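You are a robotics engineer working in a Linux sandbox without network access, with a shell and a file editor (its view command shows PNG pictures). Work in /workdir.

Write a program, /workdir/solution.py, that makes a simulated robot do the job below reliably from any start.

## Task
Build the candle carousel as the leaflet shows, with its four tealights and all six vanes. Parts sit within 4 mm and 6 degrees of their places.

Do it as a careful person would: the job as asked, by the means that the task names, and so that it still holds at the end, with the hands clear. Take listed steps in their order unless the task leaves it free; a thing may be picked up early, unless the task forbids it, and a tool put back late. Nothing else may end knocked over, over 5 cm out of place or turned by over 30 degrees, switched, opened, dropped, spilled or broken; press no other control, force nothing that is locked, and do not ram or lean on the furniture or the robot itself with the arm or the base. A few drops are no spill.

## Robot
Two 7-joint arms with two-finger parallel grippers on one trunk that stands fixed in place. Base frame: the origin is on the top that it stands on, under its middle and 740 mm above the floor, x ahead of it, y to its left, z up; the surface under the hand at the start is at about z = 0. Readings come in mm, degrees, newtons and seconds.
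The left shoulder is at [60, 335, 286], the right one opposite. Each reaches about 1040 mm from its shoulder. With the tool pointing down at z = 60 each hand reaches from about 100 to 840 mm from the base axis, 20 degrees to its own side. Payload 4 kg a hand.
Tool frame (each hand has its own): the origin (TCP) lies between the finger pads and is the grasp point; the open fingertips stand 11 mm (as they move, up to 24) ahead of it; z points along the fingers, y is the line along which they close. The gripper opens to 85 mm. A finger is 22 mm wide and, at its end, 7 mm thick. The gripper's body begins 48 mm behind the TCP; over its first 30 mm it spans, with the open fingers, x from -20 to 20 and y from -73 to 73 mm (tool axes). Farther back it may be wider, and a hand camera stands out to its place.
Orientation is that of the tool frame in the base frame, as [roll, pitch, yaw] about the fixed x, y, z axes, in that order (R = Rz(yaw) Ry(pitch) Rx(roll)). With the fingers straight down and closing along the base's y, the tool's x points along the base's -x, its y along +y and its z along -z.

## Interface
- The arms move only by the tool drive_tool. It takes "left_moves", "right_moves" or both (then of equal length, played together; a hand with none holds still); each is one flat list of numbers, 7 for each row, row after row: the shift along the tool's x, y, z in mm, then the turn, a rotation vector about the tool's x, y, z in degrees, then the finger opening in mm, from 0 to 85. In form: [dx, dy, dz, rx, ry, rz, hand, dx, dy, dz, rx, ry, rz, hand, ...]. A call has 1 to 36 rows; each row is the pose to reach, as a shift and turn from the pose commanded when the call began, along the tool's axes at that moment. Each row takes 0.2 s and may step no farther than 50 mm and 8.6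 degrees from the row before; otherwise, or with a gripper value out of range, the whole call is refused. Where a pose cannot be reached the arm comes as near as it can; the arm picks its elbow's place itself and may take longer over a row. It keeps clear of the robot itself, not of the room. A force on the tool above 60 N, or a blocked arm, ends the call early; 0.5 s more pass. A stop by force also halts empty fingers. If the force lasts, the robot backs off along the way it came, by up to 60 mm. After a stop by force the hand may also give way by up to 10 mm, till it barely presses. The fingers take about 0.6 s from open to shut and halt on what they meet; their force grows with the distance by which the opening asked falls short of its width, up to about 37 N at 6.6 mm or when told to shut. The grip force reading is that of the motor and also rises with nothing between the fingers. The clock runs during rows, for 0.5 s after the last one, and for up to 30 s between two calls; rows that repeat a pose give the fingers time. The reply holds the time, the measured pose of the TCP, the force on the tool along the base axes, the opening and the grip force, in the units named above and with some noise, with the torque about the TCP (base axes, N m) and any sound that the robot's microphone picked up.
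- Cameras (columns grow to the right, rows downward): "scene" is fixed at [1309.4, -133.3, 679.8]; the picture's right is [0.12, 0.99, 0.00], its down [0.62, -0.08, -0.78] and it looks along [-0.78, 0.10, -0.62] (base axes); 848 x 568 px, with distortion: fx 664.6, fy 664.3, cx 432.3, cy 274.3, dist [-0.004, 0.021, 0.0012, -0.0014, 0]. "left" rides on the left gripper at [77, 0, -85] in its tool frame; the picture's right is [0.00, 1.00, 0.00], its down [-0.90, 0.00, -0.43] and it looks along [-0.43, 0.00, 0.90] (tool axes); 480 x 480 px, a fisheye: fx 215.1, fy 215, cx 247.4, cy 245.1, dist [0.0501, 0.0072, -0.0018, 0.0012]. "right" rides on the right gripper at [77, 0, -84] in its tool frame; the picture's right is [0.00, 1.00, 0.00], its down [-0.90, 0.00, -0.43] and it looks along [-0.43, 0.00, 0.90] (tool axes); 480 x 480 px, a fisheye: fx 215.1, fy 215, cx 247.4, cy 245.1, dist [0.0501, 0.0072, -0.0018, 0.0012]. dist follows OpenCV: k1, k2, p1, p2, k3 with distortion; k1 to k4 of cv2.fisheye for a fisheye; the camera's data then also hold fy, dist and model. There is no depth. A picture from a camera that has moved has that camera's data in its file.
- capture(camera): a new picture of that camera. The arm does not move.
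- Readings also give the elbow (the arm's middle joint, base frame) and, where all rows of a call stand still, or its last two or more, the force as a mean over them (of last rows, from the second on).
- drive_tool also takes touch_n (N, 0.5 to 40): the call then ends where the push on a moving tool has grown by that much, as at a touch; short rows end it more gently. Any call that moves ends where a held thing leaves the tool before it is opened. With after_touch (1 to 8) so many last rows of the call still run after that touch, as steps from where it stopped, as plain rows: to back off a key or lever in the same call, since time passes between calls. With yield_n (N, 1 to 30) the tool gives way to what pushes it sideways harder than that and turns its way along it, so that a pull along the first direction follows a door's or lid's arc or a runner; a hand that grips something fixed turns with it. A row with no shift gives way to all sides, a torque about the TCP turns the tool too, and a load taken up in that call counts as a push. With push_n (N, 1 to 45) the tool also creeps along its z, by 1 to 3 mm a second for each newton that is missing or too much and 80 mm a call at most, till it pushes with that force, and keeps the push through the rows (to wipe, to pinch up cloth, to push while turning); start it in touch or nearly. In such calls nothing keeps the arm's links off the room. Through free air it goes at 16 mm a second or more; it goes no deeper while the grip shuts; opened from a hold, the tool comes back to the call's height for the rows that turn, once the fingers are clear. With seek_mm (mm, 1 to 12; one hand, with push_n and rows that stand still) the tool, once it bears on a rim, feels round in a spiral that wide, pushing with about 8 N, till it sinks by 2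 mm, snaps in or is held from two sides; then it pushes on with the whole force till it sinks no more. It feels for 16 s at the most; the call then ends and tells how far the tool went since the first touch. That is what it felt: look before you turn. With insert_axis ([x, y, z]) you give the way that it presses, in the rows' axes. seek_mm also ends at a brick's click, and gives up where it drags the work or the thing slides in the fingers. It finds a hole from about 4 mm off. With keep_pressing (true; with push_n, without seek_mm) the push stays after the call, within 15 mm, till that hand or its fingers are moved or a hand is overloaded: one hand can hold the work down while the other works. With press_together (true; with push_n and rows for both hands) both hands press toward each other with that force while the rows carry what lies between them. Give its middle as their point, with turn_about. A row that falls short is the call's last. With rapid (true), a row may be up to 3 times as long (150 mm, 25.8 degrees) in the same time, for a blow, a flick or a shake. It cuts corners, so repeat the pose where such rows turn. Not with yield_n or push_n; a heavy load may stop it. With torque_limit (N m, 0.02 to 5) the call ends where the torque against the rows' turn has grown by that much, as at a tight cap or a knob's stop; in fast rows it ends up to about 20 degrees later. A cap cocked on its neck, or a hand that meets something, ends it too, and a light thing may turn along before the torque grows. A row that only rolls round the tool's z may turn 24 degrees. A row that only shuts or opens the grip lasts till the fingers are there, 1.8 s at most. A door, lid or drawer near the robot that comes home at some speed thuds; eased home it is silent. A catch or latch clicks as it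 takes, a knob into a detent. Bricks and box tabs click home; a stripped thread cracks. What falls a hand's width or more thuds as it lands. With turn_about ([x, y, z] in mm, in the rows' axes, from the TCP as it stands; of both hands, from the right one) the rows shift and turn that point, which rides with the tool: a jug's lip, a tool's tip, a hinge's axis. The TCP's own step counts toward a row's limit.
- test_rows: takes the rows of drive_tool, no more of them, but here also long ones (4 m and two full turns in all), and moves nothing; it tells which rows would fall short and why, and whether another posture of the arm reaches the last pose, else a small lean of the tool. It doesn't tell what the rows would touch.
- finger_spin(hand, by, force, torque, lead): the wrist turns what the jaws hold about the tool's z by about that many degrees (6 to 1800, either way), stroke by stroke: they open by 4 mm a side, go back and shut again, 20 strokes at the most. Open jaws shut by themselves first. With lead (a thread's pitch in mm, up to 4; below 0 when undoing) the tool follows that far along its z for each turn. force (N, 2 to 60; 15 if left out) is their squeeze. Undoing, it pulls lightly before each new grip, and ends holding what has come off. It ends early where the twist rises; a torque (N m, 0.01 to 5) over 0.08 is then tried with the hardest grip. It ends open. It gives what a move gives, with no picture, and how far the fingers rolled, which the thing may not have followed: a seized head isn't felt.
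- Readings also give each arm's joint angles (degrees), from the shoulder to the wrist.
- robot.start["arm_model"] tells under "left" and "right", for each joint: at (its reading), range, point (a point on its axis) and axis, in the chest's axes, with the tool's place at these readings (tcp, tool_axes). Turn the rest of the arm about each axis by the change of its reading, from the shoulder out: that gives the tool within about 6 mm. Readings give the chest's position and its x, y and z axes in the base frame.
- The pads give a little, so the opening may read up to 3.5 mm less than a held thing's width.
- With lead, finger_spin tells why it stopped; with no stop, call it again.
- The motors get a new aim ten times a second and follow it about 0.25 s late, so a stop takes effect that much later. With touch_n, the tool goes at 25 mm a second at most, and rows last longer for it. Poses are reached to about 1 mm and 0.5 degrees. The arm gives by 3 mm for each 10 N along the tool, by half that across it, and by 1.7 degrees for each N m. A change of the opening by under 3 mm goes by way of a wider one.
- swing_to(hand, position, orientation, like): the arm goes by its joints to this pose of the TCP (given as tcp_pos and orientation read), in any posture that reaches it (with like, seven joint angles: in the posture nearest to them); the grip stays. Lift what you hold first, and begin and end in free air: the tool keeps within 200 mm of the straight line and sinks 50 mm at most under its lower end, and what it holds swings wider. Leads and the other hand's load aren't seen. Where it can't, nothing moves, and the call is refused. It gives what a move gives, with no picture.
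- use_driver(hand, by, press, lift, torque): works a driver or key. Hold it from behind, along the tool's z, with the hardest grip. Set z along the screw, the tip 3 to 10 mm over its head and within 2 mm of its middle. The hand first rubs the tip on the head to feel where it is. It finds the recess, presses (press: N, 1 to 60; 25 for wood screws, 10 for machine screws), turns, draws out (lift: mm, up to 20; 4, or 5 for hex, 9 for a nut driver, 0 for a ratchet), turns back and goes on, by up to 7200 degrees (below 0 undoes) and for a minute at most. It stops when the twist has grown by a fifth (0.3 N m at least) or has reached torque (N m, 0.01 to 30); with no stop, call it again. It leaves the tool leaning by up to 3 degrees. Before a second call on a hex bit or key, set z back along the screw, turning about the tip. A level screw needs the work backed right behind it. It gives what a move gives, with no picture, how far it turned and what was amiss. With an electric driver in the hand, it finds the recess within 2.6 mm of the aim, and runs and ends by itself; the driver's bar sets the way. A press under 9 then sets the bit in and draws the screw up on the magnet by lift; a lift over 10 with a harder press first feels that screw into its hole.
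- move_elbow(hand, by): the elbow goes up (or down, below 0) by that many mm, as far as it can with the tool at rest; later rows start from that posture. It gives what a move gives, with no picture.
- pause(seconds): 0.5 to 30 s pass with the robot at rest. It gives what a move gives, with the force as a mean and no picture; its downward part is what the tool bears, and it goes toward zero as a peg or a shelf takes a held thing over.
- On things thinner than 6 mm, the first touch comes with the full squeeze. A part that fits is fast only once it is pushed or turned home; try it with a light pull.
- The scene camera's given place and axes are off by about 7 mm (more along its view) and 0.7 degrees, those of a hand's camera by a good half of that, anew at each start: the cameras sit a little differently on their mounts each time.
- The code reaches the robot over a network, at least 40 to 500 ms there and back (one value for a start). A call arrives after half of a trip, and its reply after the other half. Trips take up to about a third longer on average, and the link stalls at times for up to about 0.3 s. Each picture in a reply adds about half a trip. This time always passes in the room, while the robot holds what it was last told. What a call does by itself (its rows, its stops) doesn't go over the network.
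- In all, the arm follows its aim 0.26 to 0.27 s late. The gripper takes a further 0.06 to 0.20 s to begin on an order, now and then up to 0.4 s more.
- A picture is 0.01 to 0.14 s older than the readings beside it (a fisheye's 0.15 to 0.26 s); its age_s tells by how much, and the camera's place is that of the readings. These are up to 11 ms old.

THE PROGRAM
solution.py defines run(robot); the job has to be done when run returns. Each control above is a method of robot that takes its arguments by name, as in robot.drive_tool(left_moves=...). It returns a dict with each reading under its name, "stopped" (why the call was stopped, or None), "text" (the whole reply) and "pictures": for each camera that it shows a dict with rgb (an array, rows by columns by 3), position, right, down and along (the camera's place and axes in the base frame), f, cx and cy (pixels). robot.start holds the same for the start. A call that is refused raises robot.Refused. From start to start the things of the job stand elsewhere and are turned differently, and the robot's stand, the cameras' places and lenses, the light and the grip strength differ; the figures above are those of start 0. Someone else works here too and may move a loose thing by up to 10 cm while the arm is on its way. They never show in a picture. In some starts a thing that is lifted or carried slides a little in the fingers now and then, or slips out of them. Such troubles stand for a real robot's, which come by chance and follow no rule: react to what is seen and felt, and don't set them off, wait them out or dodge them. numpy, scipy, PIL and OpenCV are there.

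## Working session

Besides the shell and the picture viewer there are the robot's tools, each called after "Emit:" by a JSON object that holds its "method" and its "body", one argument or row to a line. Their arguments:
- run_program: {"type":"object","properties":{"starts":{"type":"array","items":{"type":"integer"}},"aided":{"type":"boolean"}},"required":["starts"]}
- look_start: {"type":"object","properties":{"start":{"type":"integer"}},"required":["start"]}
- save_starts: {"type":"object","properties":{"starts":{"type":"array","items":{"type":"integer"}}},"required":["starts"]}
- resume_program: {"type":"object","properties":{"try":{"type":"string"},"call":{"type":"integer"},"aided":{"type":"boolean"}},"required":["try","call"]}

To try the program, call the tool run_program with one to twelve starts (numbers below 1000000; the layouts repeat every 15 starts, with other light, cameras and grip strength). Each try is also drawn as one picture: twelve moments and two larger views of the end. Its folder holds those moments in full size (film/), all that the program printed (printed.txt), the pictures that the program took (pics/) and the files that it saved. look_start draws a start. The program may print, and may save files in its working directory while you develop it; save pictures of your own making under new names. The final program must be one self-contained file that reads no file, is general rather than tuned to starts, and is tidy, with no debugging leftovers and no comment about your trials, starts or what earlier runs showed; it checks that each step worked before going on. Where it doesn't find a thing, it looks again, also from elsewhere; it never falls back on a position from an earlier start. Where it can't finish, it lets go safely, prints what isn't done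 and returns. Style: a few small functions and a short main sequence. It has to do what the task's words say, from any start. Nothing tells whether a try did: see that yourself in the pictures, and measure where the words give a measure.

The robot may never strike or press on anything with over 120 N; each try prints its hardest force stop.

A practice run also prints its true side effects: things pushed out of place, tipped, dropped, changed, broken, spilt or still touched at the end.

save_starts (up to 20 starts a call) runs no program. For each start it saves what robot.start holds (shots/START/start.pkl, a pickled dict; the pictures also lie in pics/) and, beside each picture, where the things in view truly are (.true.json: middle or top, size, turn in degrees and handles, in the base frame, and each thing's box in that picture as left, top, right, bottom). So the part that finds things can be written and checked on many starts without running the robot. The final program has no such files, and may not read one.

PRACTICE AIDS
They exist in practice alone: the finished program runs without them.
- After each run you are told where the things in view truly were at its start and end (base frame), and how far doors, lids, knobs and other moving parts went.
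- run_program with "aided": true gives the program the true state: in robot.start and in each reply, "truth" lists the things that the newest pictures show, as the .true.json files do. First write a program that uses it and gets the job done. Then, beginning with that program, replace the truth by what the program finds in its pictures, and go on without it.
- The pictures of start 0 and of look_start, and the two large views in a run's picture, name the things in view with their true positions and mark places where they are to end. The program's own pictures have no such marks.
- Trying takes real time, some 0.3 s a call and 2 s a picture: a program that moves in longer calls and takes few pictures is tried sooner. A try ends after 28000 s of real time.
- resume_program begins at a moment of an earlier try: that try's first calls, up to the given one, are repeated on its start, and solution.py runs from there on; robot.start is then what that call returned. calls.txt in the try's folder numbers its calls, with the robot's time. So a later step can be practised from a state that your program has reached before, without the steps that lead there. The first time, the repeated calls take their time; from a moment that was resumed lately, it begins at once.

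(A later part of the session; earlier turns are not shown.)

```bash
cd /workdir && cat src/d_arm.py
```

```text
# ------------------------------------------------------------------ arms

DOWN = pose(yaw=180, roll=180)    # fingers down, the camera looking along +x
UPPER_ARM, FOREARM, WRIST = 421, 314, 310    # the last is from the wrist to the TCP
NEAREST, FARTHEST, MOST_BEND = 268, 720, 106    # the wrist's easy range: from the shoulder, degrees


def hand_pose(x, y, z, heading, lean=0, roll=0):
    """A tool pose. With a negative lean the wrist tips over toward the camera's side."""
    return pose(x, y, z, heading, lean, roll) @ DOWN


def hand_values(T):
    return np.r_[T[:3, 3], Rotation.from_matrix((T @ DOWN)[:3, :3]).as_euler("ZYX", degrees=True)]


def viewpoint(target, heading, distance, lean=0, off_axis=0):
    """The tool pose whose camera sees the target from that far, off_axis toward the fingers."""
    angle = np.radians(25.5 + off_axis)
    back = pose(distance * np.sin(angle) - 77, 0, 85 - distance * np.cos(angle))
    return hand_pose(*target, heading, lean) @ back


class Trouble(Exception):
    """A step did not work out."""


class Arm:
    def __init__(self, robot, name, readings):
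        self.robot, self.name, self.readings = robot, name, readings
        self.side = 1 if name == "left" else -1
        self.shoulder = np.add(robot.start["arm_model"][name]["point"][1], readings["chest position"])
        self.goal, self.opening, self.mount = self.T, 85.0, np.eye(4)
        self.other = None
        self.load = self.hold = None    # the held body, posed in the tool's frame, and where it is held

    def reading(self, key):
        return self.readings[f"{self.name}_{key}"]

    @property
    def T(self):
        return pose(*self.reading("tcp_pos"), *self.reading("orientation")[::-1])

    @property
    def width(self):
        return self.reading("grip_width")

    def body(self, with_camera=True):
        return Body(gripper(round(self.width), with_camera), self.T)

    def elbow(self, T):
        """Where the elbow is with the tool at this pose: up, and a little outward."""
        line = apply(T, (0, 0, -WRIST)) - self.shoulder
        length = norm(line, axis=-1, keepdims=True)
        along = np.minimum(UPPER_ARM, (UPPER_ARM ** 2 - FOREARM ** 2 + length ** 2) / (2 * length))
        aside = unit(np.cross((0, 0, 1), line))
        out = unit(np.cross(unit(line), aside) + 0.3 * self.side * aside)
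        return self.shoulder + along * unit(line) + np.sqrt(UPPER_ARM ** 2 - along ** 2) * out

    def wrist(self, T):
        """The last three joint angles for a pose: the forearm's twist, the bend and the spin."""
        elbow = self.elbow(T)
        forearm = unit(apply(T, (0, 0, -WRIST)) - elbow)
        x, y, z = np.moveaxis((forearm[..., None] * T[..., :3, :3]).sum(-2), -1, 0)
        hinges = unit(np.cross(elbow - self.shoulder, forearm)) * unit(np.cross(forearm, T[..., :3, 2]))
        return np.degrees([np.arccos(hinges.sum(-1)), np.arccos(z), np.arctan2(-y, x)])

    def strain(self, T):
        """How far a pose lies outside of what the arm reaches at ease with its elbow up."""
        line = apply(T, (0, 0, -WRIST)) - self.shoulder
        reach, (turn, bend, spin) = norm(line, axis=-1), self.wrist(T)
        return (over(reach, FARTHEST) + over(NEAREST, reach) + over(170, norm(line[..., :2], axis=-1)) / 5
                + over(turn, 140) + 3 * over(bend, MOST_BEND) + over(15, bend) + over(abs(spin), 150) / 3)

    def winding(self, poses):
        """How far the last joint would pass its stop on the way through the poses."""
        spins = np.r_[self.side * self.reading("joint angles")[6], self.wrist(poses)[2]]
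        return over(abs(np.unwrap(spins, period=360)[1:]), 175).max()

    def unfold(self):
        """Brings an arm whose shoulder is turned round into the usual posture.

        The upper arm comes upright first, so that the elbow does not sweep out behind the robot.
        """
        first, second, *_ = self.reading("joint angles")
        if second < 0 and abs(first) > 110 and self.rise(over(360, self.goal[2, 3])):
            (first, second, third, *others), pivot = self.reading("joint angles"), pose(*self.shoulder)
            hinge = unit(np.cross((0, 0, 1), self.reading("elbow") - self.shoulder))
            hand = inv(pivot) @ self.T
            for like in ([first, 0, third], [wrap(first + 180), 12, wrap(third + 180)]):
                T = pivot @ twist([0, 0, 0, *(second + like[1]) * hinge]) @ hand
                angles = Rotation.from_matrix(T[:3, :3]).as_euler("xyz", degrees=True)
                self.readings.update(self.robot.swing_to(
                    hand=self.name, position=T[:3, 3].tolist(), orientation=angles.tolist(), like=like + others))
                self.goal = self.T

    def raise_elbow(self):
        if self.reading("elbow")[2] < self.elbow(self.T)[2] - 30:
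            self.readings.update(self.robot.move_elbow(hand=self.name, by=400))

    def rows(self, poses):
        """The moves through the poses; their turns run on past half a turn."""
        values = [np.zeros(7)]
        for T in poses:
            row = np.r_[untwist(inv(self.goal) @ T), self.opening]
            if norm(row[3:6] - values[-1][3:6]) > 180:
                row[3:6] -= 360 * unit(row[3:6])
            values.append(row)
        return {self.name + "_moves": np.ravel(values[1:]).tolist()}

    def reaches(self, poses):
        """Asks the robot whether it could run through the poses."""
        some = poses[np.linspace(0, len(poses) - 1, min(len(poses), 30)).round().astype(int)]
        try:
            return "fall short" not in self.robot.test_rows(**self.rows(some))["text"]
        except self.robot.Refused:
            return False

    def misses(self, T):
        error = untwist(inv(T) @ self.T)
        return norm(error[:3]) > 12 or norm(error[3:]) > 5

    def drive(self, poses, **options):
        """Runs through the poses. Returns False where it was stopped or fell short."""
        for part in np.array_split(poses, len(poses) // 21 + 1):
            reply = self.robot.drive_tool(**self.rows(part), **options)
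            self.readings.update(reply)
            if reply["stopped"]:
                way = unit(part[-1][:3, 3] - self.goal[:3, 3])
                self.goal = shifted(self.goal, way * (way @ (self.T - self.goal)[:3, 3]))
                if norm(untwist(inv(self.goal) @ self.T) * [1, 1, 1, 2, 2, 2]) > 5:
                    self.goal = self.T
            else:
                self.goal = self.T if self.misses(part[-1]) else part[-1]
            if self.load and self.width < 1.5:
                raise Trouble(f"the {self.load.shape.name} slipped out of the fingers")
            if reply["stopped"] or self.misses(part[-1]):
                return False
        return True

    def move(self, T, step=10, **options):
        """A straight move from the commanded pose."""
        change = untwist(inv(self.goal) @ T)
        count = int(max(norm(change[:3]) / step, norm(change[3:]) / 2)) + 1
        return self.drive(self.goal @ twist(np.linspace(0 * change, change, count + 1)[1:]), **options)

    def rise(self, by, **options):
        return self.move(shifted(self.goal, (0, 0, by)), **options)

    def aim(self, T, point=(0, 0, 0), within=0.6, tries=4):
        """Nudges the tool till a point that rides with it is where the pose T would have it.

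        Each move ends a little off at random, so only part of an error is corrected.
        Returns False where it met something.
        """
        goal = T
        for _ in range(tries):
            if not self.move(goal, step=4, touch_n=4):
                return False
            error = apply(T, point) - apply(self.T, point)
            if norm(error[:2]) < within and abs(error[2]) < max(1, within):
                break
            goal = shifted(goal, error * (0.7 if norm(error) > 2.5 else 0.4))
        return True

    def grip(self, opening):
        self.opening = float(np.clip(opening, 0, 85))
        self.drive(self.goal[None])

    def look(self):
        view = View(self.robot.capture(camera=self.name)["pictures"][self.name], self.name, self.mount)
        view.grippers = [self.body(False), self.other.body()]
        return view


# ------------------------------------------------------------------ the bench

class Bench:
    """The two arms and what is known of the things on the table."""

    def __init__(self, robot):
        readings = dict(robot.start)
        self.arms = self.left, self.right = Arm(robot, "left", readings), Arm(robot, "right", readings)
        self.left.other, self.right.other = self.right, self.left
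        self.columns = [Body(COLUMN, pose(*xy)) for xy in ((0, 0), *(a.shoulder[:2] for a in self.arms))]
        self.base, self.loose, self.fitted = None, [], []
        self.lost = []    # parts to be looked for, at their last known poses
        self.rims = np.zeros((0, 3))    # spots where the table is uneven
        self.area = None    # the sides of the polygon round the things as they were laid out

    def things(self, *ignored):
        return [b for b in [self.base, *self.loose, *self.fitted] if b and b not in ignored]

    def around(self, *ignored):
        return self.things(*ignored) + self.columns

    def placed(self, shape):
        return [b for b in self.fitted if b.shape is shape]

    def move(self, body, T):
        """Gives a body a new pose; what rides on it goes along."""
        for rider in self.fitted if body is self.base else self.placed(VANE) if body.shape is HUB else []:
            rider.T = T @ inv(body.T) @ rider.T
        body.T = T

    def lose(self, body):
        self.loose = [b for b in self.loose if b is not body]
        self.lost.append(body)

    def mark_area(self):
        self.area = ConvexHull(np.vstack([b.points[:, :2] for b in self.things()])).equations

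    def outside(self, points):
        """How far points lie outside of the area where the parts were laid out."""
        if self.area is None:
            return np.full(points.shape[:-1], np.inf)
        return (points[..., :2] @ self.area[:, :2].T + self.area[:, 2]).max(-1)

    def unknown(self, points):
        """The height up to which other things, such as the leaflet, may stand at these points."""
        return np.clip(1.7 * (self.outside(points) - 70), MAT, 280)

    def headroom(self, points, margin):
        """For each set of points, how far it is above the things within a margin of it."""
        floor = np.full(points.shape[:-1], float(MAT))
        for body in self.things():
            radius = norm((body.points - body.middle)[:, :2], axis=1).max() + margin
            near = norm((points - body.middle)[..., :2], axis=-1) < radius
            floor[near] = np.maximum(floor[near], body.points[:, 2].max())
        return (points[..., 2] - floor).min(-1)

    def robot_points(self, arm):
        """Points on the columns and on the other hand."""
        return np.vstack([b.points[::8] for b in [*self.columns, arm.other.body()]])

    def obstacles(self, *ignored):
        return np.vstack([b.points[::9 if b in self.columns else 4] for b in self.around(*ignored)])


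def clearance(T, opening, obstacles):
    near = obstacles[norm(obstacles - apply(T, (0, 0, -100)), axis=1) < 240]
    return gripper(round(opening)).distance(apply(inv(T), near)) if len(near) else 100


def cramp(T, opening, obstacles):
    """The cost of having the hand this near to other things."""
    room = clearance(T, opening, obstacles)
    return 2 * over(20, room) + 40 * over(4, room)


def cheapest(costs, extra):
    """The least sum of a known cost and an extra that is dear to work out, and its index."""
    best = (np.inf, None)
    for i in np.argsort(costs):
        if costs[i] >= min(best[0], 1000):
            break
        best = min(best, (costs[i] + extra(i), i), key=lambda pair: pair[0])
    return best


# ------------------------------------------------------------------ travelling

def through(rows, step):
    """Evenly spaced hand values through the given ones."""
    legs = [rows[:1]]
    for a, b in zip(rows, rows[1:]):
        count = int(np.ceil(max(norm(b[:3] - a[:3]) / step, abs(b - a)[3:].sum() / 8) - 0.01))
        legs.append(np.linspace(a, b, count + 1)[1:])
    return np.vstack(legs)


def routes(start, end, low):
    """Ways between two hand values, turning either way round: straight ones, then detours."""
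    for i in itertools.count():
        goal = np.r_[end[:3], start[3] + wrap(end[3] - start[3]) + (0, 360, -360)[i % 3], end[4:]]
        shares = np.repeat([[1 / 3], [2 / 3]], 6, axis=1)
        if i >= 3:
            shares = np.sort(random.uniform(-0.3, 1.3, (2, 2)).clip(0, 1), axis=0).repeat(3, axis=1)
        rows = np.vstack([start, start + shares * (goal - start), goal])
        if i >= 3:
            rows[1:3, :2] += random.choice((0, 40, 90)) * random.normal(size=2)
            rows[1:3, 4:] *= random.choice((0, 1), (2, 1))
        if low:
            rows[1:3, 2] = min(start[2], goal[2])
        yield through(rows, 35)


def lifted(bench, arm, rows, outline):
    """The way lifted over what stands near it, up first and down last."""
    points = apply(hand_pose(*rows.T), outline)
    room = np.minimum(bench.headroom(points, 45 if arm.load else 80),
                      (points[..., 2] - bench.unknown(points)).min(1))
    needs = rows[:, 2] + over(18, room)
    heights = np.minimum(np.maximum.accumulate(needs), np.maximum.accumulate(needs[::-1])[::-1])
    return through(np.vstack([rows[0], np.c_[rows[:, :2], heights, rows[:, 3:]]]), 35 if arm.load else 48)


def plan_way(bench, arm, T):
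    """Poses that lead the hand to above T: short, easy on the arm, and with a load low."""
    second = apply(arm.load.T, arm.load.shape.outline) if arm.load else gripper(round(arm.opening)).outline
    outline = np.vstack([arm.body().shape.outline, second])
    robot = cKDTree(bench.robot_points(arm))

    def rated(rows):
        poses = hand_pose(*lifted(bench, arm, rows, outline).T)
        crowd = over(45, robot.query(apply(poses, outline[::3]), distance_upper_bound=45)[0].min(1))
        stress = arm.strain(poses) + crowd
        unease = stress.max() - max(stress[0], arm.strain(T)) + 3 * arm.winding(poses)
        length = len(poses) + (poses[:, 2, 3].sum() / 150 if arm.load else 0)
        return length + 3 * over(unease, 0) + 0.2 * stress.sum(), unease, poses

    options, ways = routes(hand_values(arm.goal), hand_values(T), bool(arm.load)), []
    for count, tests, bearable in ((30 if arm.load else 3, 1, 3), (60, 3, 3), (150, 12, np.inf)):
        ways = sorted([*ways, *map(rated, itertools.islice(options, count))], key=lambda way: way[0])
        for _, unease, poses in ways[:tests]:
            if unease > bearable:
                break
            if arm.reaches(np.r_[poses, T[None]]):
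                return poses
            note("way refused")  #D
            del ways[0]
    raise Trouble(f"the {arm.name} hand finds no way")


def travel(bench, arm, T):
    """Goes to the pose over all that stands on the way, and feels its way down at the end."""
    arm.unfold()
    arm.raise_elbow()
    poses = plan_way(bench, arm, T)
    ease = untwist(inv(poses[-1]) @ poses[-2:][0])
    poses = np.r_[poses[1:-1], poses[-1] @ twist(np.outer((0.25, 0.05, 0), ease))]
    for part in np.array_split(poses, len(poses) // 21 + 1):
        if not arm.drive(part):
            raise Trouble(f"the {arm.name} hand was held up on its way")
        arm.raise_elbow()
    if arm.goal[2, 3] > T[2, 3] + 1 and not arm.move(T, touch_n=5):
        arm.rise(20)
        raise Trouble(f"the {arm.name} hand met something on its way down")


def retire(bench, arm):
    """Takes the hand up and aside, out of the other's way."""
    T = hand_pose(500, 290 * arm.side, 330, 70 * arm.side)
    if arm.misses(T):
        travel(bench, arm, T)
```

```bash
cd /workdir && cat src/e_work.py
```

```text
# ------------------------------------------------------------------ finding things

LAID_OUT = {TEALIGHT: pose(z=MAT), POST: pose(z=MAT), SPINDLE: pose(z=MAT + 2),
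            BRIDGE: pose(z=MAT + 12), HUB: pose(z=MAT), VANE: pose(z=MAT + 2.8, pitch=3)}
RESTS = {    # pitch and roll of the ways in which a part comes to lie
    TEALIGHT: [(0, 0), (90, 0), (180, 0)], POST: [(0, 0), (90, 0)], SPINDLE: [(32, 0), (104, 0)],
    BRIDGE: [(0, 0), (0, 90)], HUB: [(0, 0), (90, 0), (133, 0)],
    VANE: [(-4, -28), (4, 155), (-8, 115), (-8, -75)],
}
COUNTS = {HUB: 1, BRIDGE: 1, SPINDLE: 1, POST: 2, TEALIGHT: 4, VANE: 6}


def rests(shape):
    """The poses of a part that lies at a height between the table's and a mat's."""
    poses = [pose(pitch=pitch, roll=roll) for pitch, roll in RESTS[shape]]
    return [shifted(T, (0, 0, MAT / 2 - apply(T, shape.points)[:, 2].min())) for T in poses]


def lookouts(bench, arm, point, distances=(300, 340, 380)):
    """Goes round a point and yields views of it, each from another side."""
    point, options = np.array([*point[:2], 18]), grid((20, 5, 35, -10), distances)
    arm.opening = 85
    for heading in bearing(arm.shoulder - point) + np.array([-45, 0, 45, 90, 135, -135, -90]):
        poses = viewpoint(point, heading, options[:, 1], options[:, 0], -14)
        points = apply(poses, gripper(85).outline)
        good = ((arm.strain(poses) < 3) & (bench.headroom(points, 30) > 25)
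                & ((points[..., 2] > np.minimum(bench.unknown(points), 230)).all(1)))
        for T in poses[good]:
            if clearance(T, 85, bench.robot_points(arm)) > 40:
                try:
                    travel(bench, arm, T)
                    yield arm.look()
                except Trouble as trouble:
                    print(trouble)
                break


def in_threes(views):
    """The latest three views, each time that there is another; or the few that there are."""
    seen = []
    for view in views:
        seen.append(view)
        if len(seen) >= 3:
            yield seen[-3:]
    if 0 < len(seen) < 3:
        yield seen


def find_base(bench, arm, point, radius):
    for view in lookouts(bench, arm, point):
        for base in find([view], BASE, [pose()], point, radius, bench.loose, least=0.62):
            note("base", [view], [base])  #D
            return base
    raise Trouble("the base is not to be seen")


def calibrate(bench, arm):
    """Finds how the camera really sits on the hand, from views of the base all round."""
    views, seen, base = [], [], bench.base
    for turn, distance, lean in ((20, 220, 20), (110, 250, 0), (200, 210, 25), (285, 240, -10)):
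        options = grid(span(30, 10), span(30, 5))
        poses = viewpoint(base.middle, arm.side * turn + options[:, 0], distance, lean + options[:, 1])
        costs = 5 * arm.strain(poses) + abs(options).sum(1) + 3 * over(110, poses[:, 2, 3])
        T = poses[costs.argmin()]
        travel(bench, arm, T)
        views.append(arm.look())
        seen.append(track(views[-1:], Body(BASE, base.T, (6, 6, 3, 0, 0, 2))).T[:3, 3])
    A = np.vstack([np.c_[np.eye(3), -view.T[:3, :3]] for view in views] + [3 * np.eye(6)[2:3]])
    guess = np.linalg.lstsq(A, np.r_[np.concatenate(seen), 0], rcond=None)[0]
    for view in views:
        view.T = view.T @ pose(*guess[3:])
    body = Body(BASE, pose(*guess[:2], 0, bearing(base.T[:3, 0])), (3, 3, 0.2, 0.05, 0.05, 3))
    rest = refine(views, [body], camera_give=(3, 3, 3, 0.5, 0.5, 0.5), reaches=(3, 2.5, 2, 1.5, 1.2, 1.2))
    note("calibrate " + ppose(pose(*guess[3:]) @ rest[arm.name]), views, [body])  #D
    if body.support > 0.8:
        arm.mount, base.T = arm.mount @ pose(*guess[3:]) @ rest[arm.name], body.T
    return body.support > 0.8


def rims(views, point):
    """Spots of the table round a point where all views show an edge, as at the rim of a mat."""
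    spots = grid(span(300, 4), span(300, 4), [MAT / 2]) + [*point, 0]
    edges = [norm(view.at(view.grain(1.8), view.project(spots)), axis=1) for view in views]
    return spots[np.min(edges, axis=0) > 0.4]


def scan(bench, arm, shapes, point):
    """Looks round a point, from several sides, for the parts of these shapes as laid out."""
    missing = {shape: COUNTS[shape] for shape in shapes}
    for views in itertools.islice(in_threes(lookouts(bench, arm, point)), 2):
        bench.rims = np.vstack([bench.rims, rims(views, point)])
        for shape in filter(missing.get, shapes):
            found = find(views, shape, [LAID_OUT[shape]], point, 260, bench.around(), missing[shape])
            note("scan", views, found, bench.things())  #D
            bench.loose += sorted(found, key=lambda b: norm(b.middle - arm.shoulder))
            missing[shape] -= len(found)
        if not any(missing.values()):
            return
    bench.lost += [Body(shape, pose(*point)) for shape in shapes for _ in range(missing[shape])]


def survey(bench):
    """Finds the base, calibrates both hand cameras on it and finds the parts."""
    retire(bench, bench.right)
    bench.base = find_base(bench, bench.left, (480, 0), 220)
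    bench.mark_area()
    for arm, shapes, side in ((bench.left, (HUB, BRIDGE, SPINDLE, POST), (250, 220)),
                              (bench.right, (TEALIGHT, VANE), (700, -220))):
        for _ in range(3):
            if calibrate(bench, arm):
                break
            bench.base = find_base(bench, arm, bench.base.middle, 150)
        else:
            raise Trouble(f"the {arm.name} camera cannot be calibrated")
        scan(bench, arm, shapes, side)
        bench.mark_area()


def locate(bench, arm, shape, point, radius, distances, rounds, least):
    """The best candidates for a part that lies in any way round a point."""
    for views in itertools.islice(in_threes(lookouts(bench, arm, point, distances)), rounds):
        found = find(views, shape, [LAID_OUT[shape], *rests(shape)], point, radius, bench.around(),
                     3 if radius > 60 else 1, least, up=2, rock=3)
        note("locate", views, found, bench.things())  #D
        yield from found


def seek(bench, part, radius):
    """Looks for a lost part round its last known place, from afar and then from close by."""
    arm = bench.left if part.middle[1] > 0 else bench.right
    retire(bench, arm.other)
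    for hint in locate(bench, arm, part.shape, part.middle, radius, (300, 340, 380), 2, 0.5):
        for found in locate(bench, arm, part.shape, hint.middle, 30, (190, 230, 270, 310, 350), 1, 0.6):
            bench.lost.remove(part)
            bench.loose.append(found)
            return
```

```bash
cd /workdir && cat src/f_grasp.py; cat src/z_debug.py
```

```text
# ------------------------------------------------------------------ grasping

# Where a part is held: the middle of the contact, the width there and the gap of each open finger.
# The fingers close along y, after that is rolled about x and turned about z by one of the headings.
# A hold with leans suits the fitting, if the fingers stay above its floor.
Hold = collections.namedtuple("Hold", "point width gap headings leans floor roll", defaults=((), 0, 0))
ROUND, SLIGHT, STEEP = range(0, 360, 15), range(-30, 15, 5), range(-75, 35, 5)
HOLDS = {
    TEALIGHT: [Hold((0, 0, 12), 38, 8, ROUND, SLIGHT, 6.5), Hold((0, 0, 4), 38, 8, ROUND)],
    POST: [Hold((0, 0, 114), 14, 10, ROUND, STEEP, 98), Hold((0, 0, 65), 14, 8, ROUND)],
    SPINDLE: [Hold((0, 0, 150), 6, 12, ROUND, SLIGHT, 131), Hold((0, 0, 92), 14, 9, ROUND, STEEP[:10], 72)],
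    BRIDGE: [Hold((0, 0, 6), 22, 10, (0, 180), SLIGHT, 0), Hold((0, 0, 6), 12, 8, (0, 180), roll=90)],
    HUB: [Hold((0, 0, 12), 60, 9, ROUND[2::4], SLIGHT, 5), Hold((0, 0, 36), 16, 8, ROUND)],
    VANE: [Hold((11, 0, 19), 7, 5, (0,), SLIGHT, 13.5), Hold((18, 0, 18), 7, 5, (0, 180)),
           Hold((20, 0, 18), 12, 5, (0, 180), roll=90)],
}


def opened(hold):
    return hold.width + 2 * hold.gap


def room_below(T, hold, level):
    """How far the fingertips may pass the origin of each tool pose before they reach a level."""
    corner = 11 * abs(T[:, 2, 0]) + (opened(hold) / 2 + 8) * abs(T[:, 2, 1])
    return (T[:, 2, 3] - level - corner) / np.maximum(-T[:, 2, 2], 0.05)


def grasps(arm, part, hold, fitting):
    """The tool poses, in the part's frame, that take it by this hold as it lies, and their costs."""
    heading, lean = grid(hold.headings, hold.leans if fitting else range(-180, 180, 5)).T
    G = pose(*hold.point, heading, 0, hold.roll) @ pose(pitch=lean) @ DOWN
    surface = part.points[:, 2].min()
    sink = np.minimum(room_below(part.T @ G, hold, surface + 1.5), 19)
    if fitting:
        sink = np.minimum(sink, room_below(G, hold, hold.floor))
    G = G @ pose(z=sink - fingertip(hold.width))
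    T = part.T @ G
    good = (T[:, 2, 2] < -0.5) & (abs(T[:, 2, 1]) < 0.55) & (sink > -3)
    G, T, sink, lean = G[good], T[good], sink[good], lean[good]
    points = apply(T, gripper(opened(hold)).outline)
    costs = (4 * arm.strain(T) + 2 * arm.strain(T @ pose(z=-60)) + 5 * over(4, sink)
             + 0.5 * (180 - tilt(T)) + 0.5 * fitting * abs(lean) + 60 * abs(T[:, 2, 1])
             + 200 * over(surface, points[..., 2].min(1)))
    return G, costs + random.uniform(0, 4, len(costs))


def standoff(bench, T, hold):
    """The pose back along the tool from which the open hand looks at the part, with nothing above."""
    poses = T @ pose(z=-np.arange(30, 260, 10))
    free = bench.headroom(apply(poses, gripper(opened(hold)).outline), 15) > 24
    return poses[free.argmax() if free.any() else -1]


def best_grasp(bench, arm, part, fitting, afterwards):
    """The cheapest grasp, counting the cost of what comes afterwards: cost, hold and tool pose."""
    options = [(hold, G, cost) for hold in HOLDS[part.shape] if hold.leans or not fitting
               for G, cost in zip(*grasps(arm, part, hold, fitting))]
    obstacles = bench.obstacles(part)

    def extra(i):
        hold, G, _ = options[i]
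        T, hand = part.T @ G, gripper(opened(hold))
        if clearance(G, opened(hold), part.shape.points) < 2:
            return np.inf
        above, points = standoff(bench, T, hold), apply(T, hand.outline)
        line = shifted(T, np.linspace((0, 0, 0), (above - T)[:3, 3], 4))
        return (max(cramp(P, opened(hold), obstacles) for P in line) + 4 * arm.strain(above)
                + 0.3 * over(bench.unknown(points), points[:, 2] + MAT).max() + afterwards(hold, G))

    cost, i = cheapest([cost for _, _, cost in options], extra)
    return (cost, None, None) if i is None else (cost, *options[i][:2])


def approach(bench, arm, part, hold, G):
    if norm((arm.other.T[:3, 3] - part.middle)[:2]) < 200:
        retire(bench, arm.other)
    arm.opening = opened(hold)
    travel(bench, arm, standoff(bench, part.T @ G, hold))


def pick(bench, arm, part, hold, G):
    """Looks at the part from the standoff and takes it up."""
    views, above = [arm.look()], arm.goal
    seen = track(views, resting(part.shape, part.T), bench.things(part))
    note("pre-grasp", views, [seen], bench.things(part), part.T)  #D
    bench.lose(part)
    if seen.support < 0.5:
        raise Trouble(f"the {part.shape.name} is not where it was")
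    above, part.T = seen.T @ inv(part.T) @ above, seen.T
    if not (arm.aim(above @ pose(z=12), within=2) and arm.aim(part.T @ G, within=0.9)):
        if norm((arm.T - part.T @ G)[:3, 3]) > 6:
            arm.move(above)
            raise Trouble(f"the fingers met something beside the {part.shape.name}")
        arm.move(arm.T @ pose(z=-1.5))
    held = inv(arm.T) @ part.T
    held[1, 3] -= apply(held, hold.point)[1]
    arm.grip(0)
    if abs(arm.width - hold.width) > 3.5:
        arm.grip(opened(hold))
        arm.move(above)
        raise Trouble(f"the fingers missed the {part.shape.name}")
    bench.lost.remove(part)
    arm.load, arm.hold = Body(part.shape, held), hold
    arm.rise(30, step=6)
    if norm((part.middle - bench.base.middle)[:2]) < 170:
        arm.move(shifted(above, (0, 0, 30)), touch_n=5)


def release(arm, way=(0, 0, 1)):
    """Opens the fingers and draws back the given way. Returns the part as it was left."""
    part, arm.load = Body(arm.load.shape, arm.T @ arm.load.T), None
    arm.grip(opened(arm.hold))
    below = part.points[:, 2].max() - arm.body().points[:, 2].min()
    arm.move(shifted(arm.goal, np.multiply(way, below + 30)), step=8)
    return part


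def laying(shape, hold, G):
    """The hand's pose at the origin that leaves a held part most nearly upright, and its cost."""
    lean, roll = grid(span(65, 5), span(65, 5)).T
    T = hand_pose(0, 0, 0, 0, lean, roll)
    P = T @ inv(G)
    hand, part = apply(T, gripper(opened(hold)).outline), apply(P, shape.outline)
    level = np.minimum(hand[..., 2].min(1) - 2, part[..., 2].min(1))
    fall = part[..., 2].min(1) - level
    standing = (apply(P, shape.middle)[:, 2] - level) * (tilt(P) > 5)
    costs = 0.4 * tilt(P) + standing + 2 * fall + 0.2 * (180 - tilt(T)) + 5 * over(115, tilt(T))
    best = costs.argmin()
    return costs[best], shifted(T[best], (*-apply(P[best], shape.middle)[:2], -level[best]))


def set_down(bench, arm):
    """Lays the held part on a free spot, as nearly upright as the arm can turn it."""
    _, T = laying(arm.load.shape, arm.hold, inv(arm.load.T))
    spots = grid(span(400, 20), span(400, 20), [0]) + bench.base.T[:3, 3]
    spots = spots[bench.outside(spots) < 0]
    room = cKDTree(np.vstack([bench.rims, *(b.points for b in bench.around())])[:, :2]).query(spots[:, :2])[0]
    spot, heading = grid(np.argsort(-room)[:60], range(0, 360, 15)).astype(int).T
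    poses, obstacles = pose(*spots[spot].T, heading) @ T, bench.obstacles()
    costs = 3 * (room.max() - room[spot]) + 4 * arm.strain(poses) + 2 * arm.strain(shifted(poses, (0, 0, 80)))
    T = poses[cheapest(costs, lambda i: cramp(poses[i], opened(arm.hold), obstacles))[1]]
    travel(bench, arm, shifted(T, (0, 0, 30)))
    arm.rise(-30, step=3, touch_n=2.5)
    bench.lose(release(arm, unit(np.array([0, 0, 0.5]) - T[:3, 2])))


# ------------------------------------------------------------------ fitting

GIVES = {    # how far a fitted part may have moved since it was last seen
    BASE: (2, 2, 0, 0, 0, 1.5), TEALIGHT: (1, 1, 1, 2, 2, 0), POST: (0, 0, 0, 1, 1, 0),
    SPINDLE: (0, 0, 0, 2, 2, 0), BRIDGE: (2, 2, 1.5, 1, 1, 1), HUB: (2, 2, 1.5, 1.5, 1.5, 6),
    VANE: (1, 1, 1.5, 1.5, 2, 2),
}
IN_HAND = (3, 0.4, 3, 0.3, 3, 0.3)    # how far a held part may have slid, along and about the tool's axes
CAMERA_PLAY = (0.4, 0.4, 0.4, 0.05, 0.05, 0.05)

# A stage of a fitting: its anchor gives the frame of the seats, found by looking at the targets.
# The part enters `depth` above its seat; it waits `aside` while the cameras look.
Stage = collections.namedtuple("Stage", "anchor targets depth press aside", defaults=(0, pose()))
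Step = collections.namedtuple("Step", "shape hand seats stages")


def on_base(bench):
    return bench.base.T


def on_posts(bench):
    a, b = (apply(post.T, (0, 0, 140)) for post in bench.placed(POST))
    return pose(*(a + b)[:2] / 2, 148, bearing(b - a))


def on_rod(bench):
    return pose(*apply(bench.placed(SPINDLE)[0].T, (0, 0, 170))[:2], 170, bearing(on_posts(bench)[:3, 0]))


def on_spindle(bench):
    return shifted(on_rod(bench), (0, 0, 2))


def on_hub(bench):
    return bench.placed(HUB)[0].T


STEPS = [
    Step(TEALIGHT, "right", pose(*np.repeat(RINGS, 24, axis=0).T, 20, np.tile(ROUND, 4)), [Stage(on_base, (), 5)]),
    Step(POST, "left", pose(np.repeat((-SPAN, SPAN), 24), 0, 19.5, np.tile(ROUND, 2)), [Stage(on_base, (), 15, 15)]),
    Step(SPINDLE, "left", pose(z=22, yaw=ROUND), [Stage(on_base, (), 20)]),
    Step(BRIDGE, "left", pose(yaw=(0, 180)),
         [Stage(on_rod, (POST, SPINDLE), 22, aside=pose(y=40)), Stage(on_posts, (POST,), 15, 15, pose(yaw=22))]),
    Step(HUB, "left", pose(yaw=ROUND), [Stage(on_spindle, (SPINDLE, BRIDGE), 20, 15, pose(z=22))]),
    Step(VANE, "right", pose(yaw=range(0, 360, 60)) @ pose(SLOT, 0, 8), [Stage(on_hub, (HUB,), 14, 6)]),
]


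def free_seats(bench, step):
    """The seats still empty; of the hub's slots those that keep it best balanced."""
    places = (step.stages[-1].anchor(bench) @ step.seats)[:, :3, 3]
    taken = np.zeros(len(places), bool)
    for body in bench.placed(step.shape):
        taken |= norm(places - body.T[:3, 3], axis=1) < 10
    seats = step.seats[~taken]
    if step.shape is VANE:
        lopsided = norm(seats[:, :2, 3] + step.seats[taken, :2, 3].sum(0), axis=1)
        return seats[lopsided < lopsided.min() + 1]
    return seats


def best_seat(bench, arm, step, hold, G):
    """The cost of fitting the part with this grasp, and the seat where that is least."""
    seats, obstacles = free_seats(bench, step), bench.obstacles()
    T = step.stages[-1].anchor(bench) @ seats @ G
    costs = (4 * arm.strain(T) + 3 * arm.strain(shifted(T, (0, 0, 70)))
             + 0.2 * view_cost(bearing(-T[:, :3, 0]), stand_for(arm.other)))
    cost, i = cheapest(costs, lambda i: cramp(shifted(T[i], (0, 0, 8)), opened(hold), obstacles))
    return cost, seats[i]


def stand_for(arm):
    """The direction from the base in which a hand likes to watch."""
    return 95 if arm.side > 0 else -50


def view_cost(heading, azimuth):
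    """A second camera adds most when it looks at the working hand from ahead and aside."""
    return over(abs(abs(wrap(azimuth - heading)) - 70), 25)


def watch(bench, arm, height, work, part):
    """Parks the idle hand beside the base, to see that height while the other hand works at a pose."""
    azimuth, lean, distance = grid(stand_for(arm) + span(50, 5), range(-25, 0, 5), (275, 305, 335)).T
    poses = viewpoint((*bench.base.middle[:2], height), azimuth + 180, distance, lean, 38 + lean)
    points = apply(poses, gripper(85).outline)
    in_line = over(22, abs(wrap(azimuth - bearing(bench.base.T[:3, 0]), 180))) * (height < 190)
    costs = (0.5 * abs(azimuth - stand_for(arm)) + view_cost(hand_values(work)[3], azimuth) + 3 * in_line
             + 10 * arm.strain(poses) + over(lean, -25) + 0.3 * over(distance, 275)
             + 2 * over(30, bench.headroom(points, 30)) + over(bench.unknown(points), points[..., 2]).max(1)
             + 2 * over(230, norm((poses[:, :3, 3] - part.middle)[:, :2], axis=1))
             + 20 * (norm(poses[:, :3, 3] - arm.goal[:3, 3], axis=1) > 10))
    worker = apply(shifted(work, [(0, 0, 0), (0, 0, 50), (0, 0, 100)]), gripper(70).outline).reshape(-1, 3)
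    T = poses[cheapest(costs, lambda i: 3 * over(45, clearance(poses[i], 85, worker)))[1]]
    arm.opening = 85
    if arm.misses(T):
        travel(bench, arm, T)


def sight(bench, arm, targets):
    """Looks with both cameras at the held part, the base and the targets, and updates their poses."""
    views, load = [arm.look(), arm.other.look()], arm.load
    part = Body(load.shape, arm.T @ load.T, IN_HAND, arm.T @ pose(*apply(load.T, arm.hold.point)))
    known = [bench.base, *(b for b in bench.fitted if b.shape in targets)]
    seen = []
    for body in known:
        others = [part, *bench.things(body)]
        seen.append(track(views, Body(body.shape, body.T, GIVES[body.shape]), others))
        if body is bench.base and seen[0].support < 0.45:
            seen[:1] = find(views, BASE, [pose()], body.middle, 130, others) or seen
            seen[0] = Body(BASE, seen[0].T, GIVES[BASE])
        bench.move(body, seen[-1].T)
    track(views, part, bench.things())
    refine(views, [part, *seen], bench.things(*known), CAMERA_PLAY)
    note("sight", views, [part, *seen], bench.things(*known), arm.T @ load.T)  #D
    for body, fit in zip(known, seen):
        bench.move(body, fit.T)
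    load.T = inv(arm.T) @ part.T


def lower(arm, T, force, beyond):
    """Goes down from over the pose T till it meets something. Returns how far above T it is."""
    arm.rise(T[2, 3] - beyond - arm.goal[2, 3], step=1.5, touch_n=force)
    return arm.T[2, 3] - T[2, 3]


def peck(arm, home, stage, scatter):
    """Lowers the part into its seat; where it meets the rim, tries again a little to the side."""
    tip = arm.load.T[:3, 3]
    for miss in (0, scatter, 1.5 * scatter):
        aside = miss * toward(random.uniform(0, 360))
        if not arm.aim(shifted(home, aside + (0, 0, stage.depth + 2.5)), tip, 0.5, 5):
            note("touched in aim")  #D
            return False
        short = lower(arm, home, 2.5, 3)
        note("short %.1f, off %s" % (short, (apply(arm.T, tip) - apply(home, tip)).round(1)))  #D
        if short < stage.depth / 2 and stage.press:
            short = lower(arm, home, stage.press, 10)
            note("pressed short %.1f" % short)  #D
        if short < min(3.5, stage.depth / 2):
            return True
        arm.rise(over(stage.depth + 3, short))
    return False


def insert(bench, arm, stage, seat, waiting):
    """Sets the held part into its seat, going by what both cameras show just before."""
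    def tool(aside=pose(), up=0):
        return shifted(stage.anchor(bench) @ seat @ aside @ inv(arm.load.T), (0, 0, up))

    for scatter in (0.5, 0.7, 1, 1.3):
        hover = tool(stage.aside, stage.depth + 10)
        if not waiting:
            travel(bench, arm, hover)
        elif not arm.move(hover, touch_n=4):
            arm.rise(10)
        sight(bench, arm, stage.targets)
        waiting = norm((tool(stage.aside, stage.depth + 10) - hover)[:3, 3]) < 30
        if waiting and arm.move(tool(up=stage.depth + 10), touch_n=4):
            if peck(arm, tool(), stage, scatter):
                return
            arm.rise(8)
    raise Trouble(f"the {arm.load.shape.name} does not go in")


def seated(part, place):
    slack = 5 if part.shape is TEALIGHT else 12
    return part.support > 0.45 and norm((part.T - place)[:3, 3]) < 4.5 and tilt(part.T) < slack


def fit(bench, arm, step, part, hold, G):
    """Takes a part to its seat, lets go and checks that it sits."""
    _, seat = best_seat(bench, arm, step, hold, G)
    place = step.stages[-1].anchor(bench) @ seat
    approach(bench, arm, part, hold, G)
    watch(bench, arm.other, apply(place, step.shape.middle)[2], place @ G, part)
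    pick(bench, arm, part, hold, G)
    for i, stage in enumerate(step.stages):
        insert(bench, arm, stage, seat, waiting=i > 0)
    part, views = release(arm), [arm.look(), arm.other.look()]
    seen = track(views, Body(part.shape, part.T, np.maximum(GIVES[part.shape], (1, 1, 1, 0, 0, 0))), bench.things())
    note("released", views, [seen], bench.things(), part.T)  #D
    place = step.stages[-1].anchor(bench) @ seat
    if not seated(seen, place):
        (bench.loose if seen.support > 0.6 else bench.lost).append(seen)
        raise Trouble(f"the {part.shape.name} does not sit right")
    bench.fitted.append(seen if any(GIVES[part.shape][:3]) else Body(part.shape, place))


def handle(bench, step, part):
    """Fits the part with the hand that suits, or else turns it so that it can be fitted next."""
    arm, plans = getattr(bench, step.hand), []
    for extra, hand, fitting in ((0, arm, True), (120, arm.other, True), (150, arm, False), (200, arm.other, False)):
        if plans and min(plan[0] for plan in plans) < extra:
            break
        cost, hold, G = best_grasp(bench, hand, part, fitting, lambda hold, G: (
            best_seat(bench, hand, step, hold, G) if fitting else laying(part.shape, hold, G))[0])
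        note("plan %s %s %s cost %.0f %s" % (part.shape.name, hand.name, fitting, cost, hold and (hold.point, hand_values(G).round(), hand_values(part.T @ G).round())))  #D
        plans.append((cost + extra, hand, fitting, hold, G))
    cost, hand, fitting, hold, G = min(plans, key=lambda plan: plan[0])
    if cost > 900:
        raise Trouble(f"the {part.shape.name} lies where the hands cannot take it")
    if fitting:
        return fit(bench, hand, step, part, hold, G)
    retire(bench, hand.other)
    approach(bench, hand, part, hold, G)
    pick(bench, hand, part, hold, G)
    set_down(bench, hand)


def recover(bench, radius):
    """Puts down what a hand still holds and looks for the parts that were lost."""
    for arm in bench.arms:
        if arm.load and arm.width < 1.5:
            bench.lose(Body(arm.load.shape, arm.T @ arm.load.T))
            arm.load = None
        elif arm.load:
            set_down(bench, arm)
    for part in list(bench.lost):
        seek(bench, part, radius)


def install(bench, step):
    """Fits one more part of a step, starting afresh after each trouble."""
    count = len(bench.fitted)
    for attempt in range(8):
        try:
            recover(bench, 160 + 60 * min(attempt // 2, 3))
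            parts = [b for b in bench.loose if b.shape is step.shape]
            if not parts:
                raise Trouble(f"a {step.shape.name} is not to be found")
            handle(bench, step, parts[-1])
        except (Trouble, bench.left.robot.Refused) as trouble:
            print(trouble)
        if len(bench.fitted) > count:
            return
    raise Trouble(f"a {step.shape.name} could not be fitted")


def run(robot):
    bench = Bench(robot)
    try:
        survey(bench)
        for step in STEPS:
            while len(bench.placed(step.shape)) < COUNTS[step.shape]:
                install(bench, step)
        for arm in bench.arms:
            retire(bench, arm)
    except Trouble as trouble:
        print("Not finished:", trouble)




# ---- practice hooks
import pickle, time, base64
np.set_printoptions(suppress=True, precision=2, linewidth=200)
_S = {'n': 0, 'truth': None, 't0': time.time(), 't': 0, 'calls': 0}
_DROPS = [{}]  # DROPS
_LOG, _print, _SAID = open('log.txt', 'w'), print, []
def print(*a):
    line = ' '.join(map(str, a)); _LOG.write(line + '\n'); _LOG.flush()
    if not line.startswith(('  ', '##')): _SAID.append('[c%d] %s' % (_S['calls'], line))
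_SHAPES = {s.name: s for s in (BASE, POST, TEALIGHT, SPINDLE, BRIDGE, HUB, VANE, COLUMN)}
def ppose(T): return '(%.1f %.1f %.1f | %.1f %.1f %.1f)' % (*T[:3, 3], *Rotation.from_matrix(T[:3, :3]).as_euler('ZYX', degrees=True))
def _true(b):
    c = apply(b.T, (b.shape.points.min(0) + b.shape.points.max(0)) / 2)
    same = [t for t in _S['truth'] or [] if t['name'].endswith(b.shape.name)]
    if not same: return ''
    t = min(same, key=lambda t: norm(np.array(t['centre']) - c))
    return ' TRUE d%s y%d t%d' % ((np.array(t['centre']) - c).round(1), t['yaw'], t['tilt'])
def note(text, views=None, bodies=(), others=(), before=None):
    line = '## %s' % text
    if views:
        _S['n'] += 1
        line += ' [n%d]' % _S['n']
        def lens(v):
            d = dict(v.lens); d['rgb'] = cv2.imencode('.png', np.asarray(d['rgb'], np.uint8))[1]; return d
        pickle.dump({'text': text, 'before': before, 'views': [(lens(v), v.hand, v.T, [(g.shape.args, g.T) for g in v.grippers]) for v in views],
                     'bodies': [(b.shape.name, b.T, b.give, b.frame) for b in bodies], 'others': [(b.shape.name, b.T) for b in others], 'truth': _S['truth']}, open('n%03d.pkl' % _S['n'], 'wb'))
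    for b in bodies:
        line += ' | %s %s s%.2f' % (b.shape.name, ppose(b.T), b.support) + (_true(b) if views else '')
    if text == 'locate': line += ' UNKNOWN ' + ' '.join('%s%s y%d t%d' % (t['name'][9:], np.array(t['centre']), t['yaw'], t['tilt']) for t in _unknown())
    if before is not None: line += ' was ' + ppose(before)
    print(line)
_gripper = gripper
def gripper(*a):
    s = _gripper(*a); s.args = a
    return s
class _Spy:
    def __init__(s, robot):
        s.robot, s.start, s.Refused = robot, dict(robot.start), robot.Refused
        if _RESUME: s.start.setdefault('arm_model', _RESUME['arm_model'])
        _S['arm_model'] = s.start['arm_model']
    def __getattr__(s, name):
        def call(**kw):
            _S['calls'] += 1
            dropped = False
            if name == 'drive_tool' and _S.get('drop') and 'touch_n' not in kw:
                h = 'left' if 'left_moves' in kw else 'right'; arm = getattr(_S['bench'], h); m = np.reshape(kw[h + '_moves'], (-1, 7))
                if arm.load and len(m) > 7:
                    m = m[:_RNG.integers(2, len(m) + 1)].copy(); m[-2:, 6] = min(85, arm.hold.width + 14)
                    m = np.vstack([m] + [m[-1]] * 6); m[-3:, 6] = 0
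                    kw, dropped, _S['drop'] = {h + '_moves': m.ravel().tolist()}, True, False
                    print('## DROP', arm.load.shape.name, 'at', ppose(arm.goal @ twist(m[-1, :6]) @ arm.load.T))
            r = getattr(s.robot, name)(**kw)
            if dropped: r['stopped'] = 'dropped'
            if r.get('truth'): _S['truth'] = r['truth']
            _S['t'] = r.get('t', _S['t'])
            if name == 'drive_tool':
                h = 'left' if 'left_moves' in kw else 'right'; m = kw[h + '_moves']
                extra = {k: v for k, v in r.items() if not k.startswith(('left', 'right', 'chest', 'stopped in row')) and k not in ('t', 'text', 'stopped', 'truth', 'pictures')}
                stop = (r['stopped'] or '').replace('the force on the tool changed by as much as was asked', 'TOUCH').replace("; the commanded pose now lies on the row's line, as far along as the tool got", '').replace(' (%s hand)' % h, '').replace('stopped in ', '')
                print('  c%d t%.0f/%.0f %s n%d d%s p%s o%s F%s w%.1f j%s e%d %s %s %s' % (_S['calls'], r['t'], time.time() - _S['t0'], h[0], len(m) // 7, np.round(m[-7:-4], 1), np.array(r[h + '_tcp_pos']), hand_values(pose(0, 0, 0, *r[h + '_orientation'][::-1]))[3:].round(1), np.array(r[h + '_contact_force']), r[h + '_grip_width'], ','.join('%d' % a for a in r[h + '_joint angles']), r[h + '_elbow'][2], ','.join('%s=%s' % (k, np.round(v, 2)) for k, v in kw.items() if 'moves' not in k), stop, extra or ''))
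            if name == 'test_rows' and 'short' in r['text']: print('  TEST', r['text'][-190:])
            if name == 'swing_to': print('  SWING', r['t'], r[kw['hand'] + '_joint angles'], r[kw['hand'] + '_tcp_pos'], r['stopped'])
            if name == 'move_elbow': print('  ELBOW', kw, r[kw['hand'] + '_elbow'])
            return r
        return call
def _dump(o):
    if isinstance(o, Body): return ('Body', id(o), {k: _dump(v) for k, v in vars(o).items()})
    if isinstance(o, Shape): return ('Shape', o.name)
    if isinstance(o, list): return [_dump(v) for v in o]
    if isinstance(o, dict): return {k: _dump(v) for k, v in o.items()}
    return o
def _load(o, memo):
    if isinstance(o, tuple) and len(o) and isinstance(o[0], str) and o[0] == 'Body':
        if o[1] not in memo:
            b = memo[o[1]] = Body(BASE, np.eye(4)); vars(b).update({k: _load(v, memo) for k, v in o[2].items()})
        return memo[o[1]]
    if isinstance(o, tuple) and len(o) and isinstance(o[0], str) and o[0] == 'Shape': return _SHAPES[o[1]]
    if isinstance(o, list): return [_load(v, memo) for v in o]
    if isinstance(o, dict): return {k: _load(v, memo) for k, v in o.items()}
    return o
def checkpoint(bench):
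    bench.left.robot.pause(seconds=0.5)
    state = {'calls': _S['calls'], 'n': _S['n'], 'arm_model': _S['arm_model'],
             'bench': _dump({k: v for k, v in vars(bench).items() if k not in ('arms', 'left', 'right')}),
             'arms': [{k: v for k, v in vars(a).items() if k not in ('robot', 'readings', 'other', 'hold')} for a in (bench.left, bench.right)]}
    pickle.dump(state, open('ck%04d.pkl' % _S['calls'], 'wb'))
    print('## CHECKPOINT call %d: %s' % (_S['calls'], ' '.join(b.shape.name for b in bench.fitted)))
_survey = survey
def survey(bench):
    if not _RESUME:
        _survey(bench)
        return checkpoint(bench)
    vars(bench).update(_load(_RESUME['bench'], {}))
    for a, d in zip((bench.left, bench.right), _RESUME['arms']): vars(a).update(d)
    _S['calls'], _S['n'] = _RESUME['calls'], _RESUME['n']
_install = install
_RNG = np.random.default_rng()
_DROPS = _DROPS[_RNG.integers(len(_DROPS))]
def _unknown():
    return [t for t in _S['truth'] or [] if all(norm(b.middle - t['centre']) > 9 for b in _S['bench'].things())]
def install(bench, step):
    _S['bench'], _S['drop'] = bench, _RNG.random() < _DROPS.get(step.shape.name, 0)
    try:
        _install(bench, step)
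    except Trouble as trouble:
        if not _DROPS or step.shape not in (TEALIGHT, VANE): raise
        print('SKIPPED', trouble); COUNTS[step.shape] -= 1; bench.lost.clear()
        bench.loose = [b for b in bench.loose if b.shape is not step.shape or abs(b.T - LAID_OUT[b.shape])[2].max() < 1]
    checkpoint(bench)
_seek = seek
def seek(bench, part, radius):
    t0 = time.process_time(); _seek(bench, part, radius); print('## seek cpu %.0f' % (time.process_time() - t0))
    true = [t for t in _unknown() if t['name'].endswith(part.shape.name)]
    if _DROPS and part in bench.lost and true:
        if true[0]['centre'][2] < -20: raise Trouble('on the floor')
        print('ASSISTED', part.shape.name)
        _seek(bench, Body(part.shape, part.T), 0) if 0 else None
        arm = bench.left if true[0]['centre'][1] > 0 else bench.right
        retire(bench, arm.other)
        for found in locate(bench, arm, part.shape, np.array(true[0]['centre']), 55, (190, 230, 270, 310, 350), 1, 0.45):
            bench.lost.remove(part); bench.loose.append(found); break
_run = run
def run(robot):
    try:
        _run(_Spy(robot))
    except Exception:
        import traceback; print(traceback.format_exc()[-900:])
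    _print('; '.join(_SAID)[-700:], '| sim %.0f real %.0f' % (_S['t'], time.time() - _S['t0']))
```

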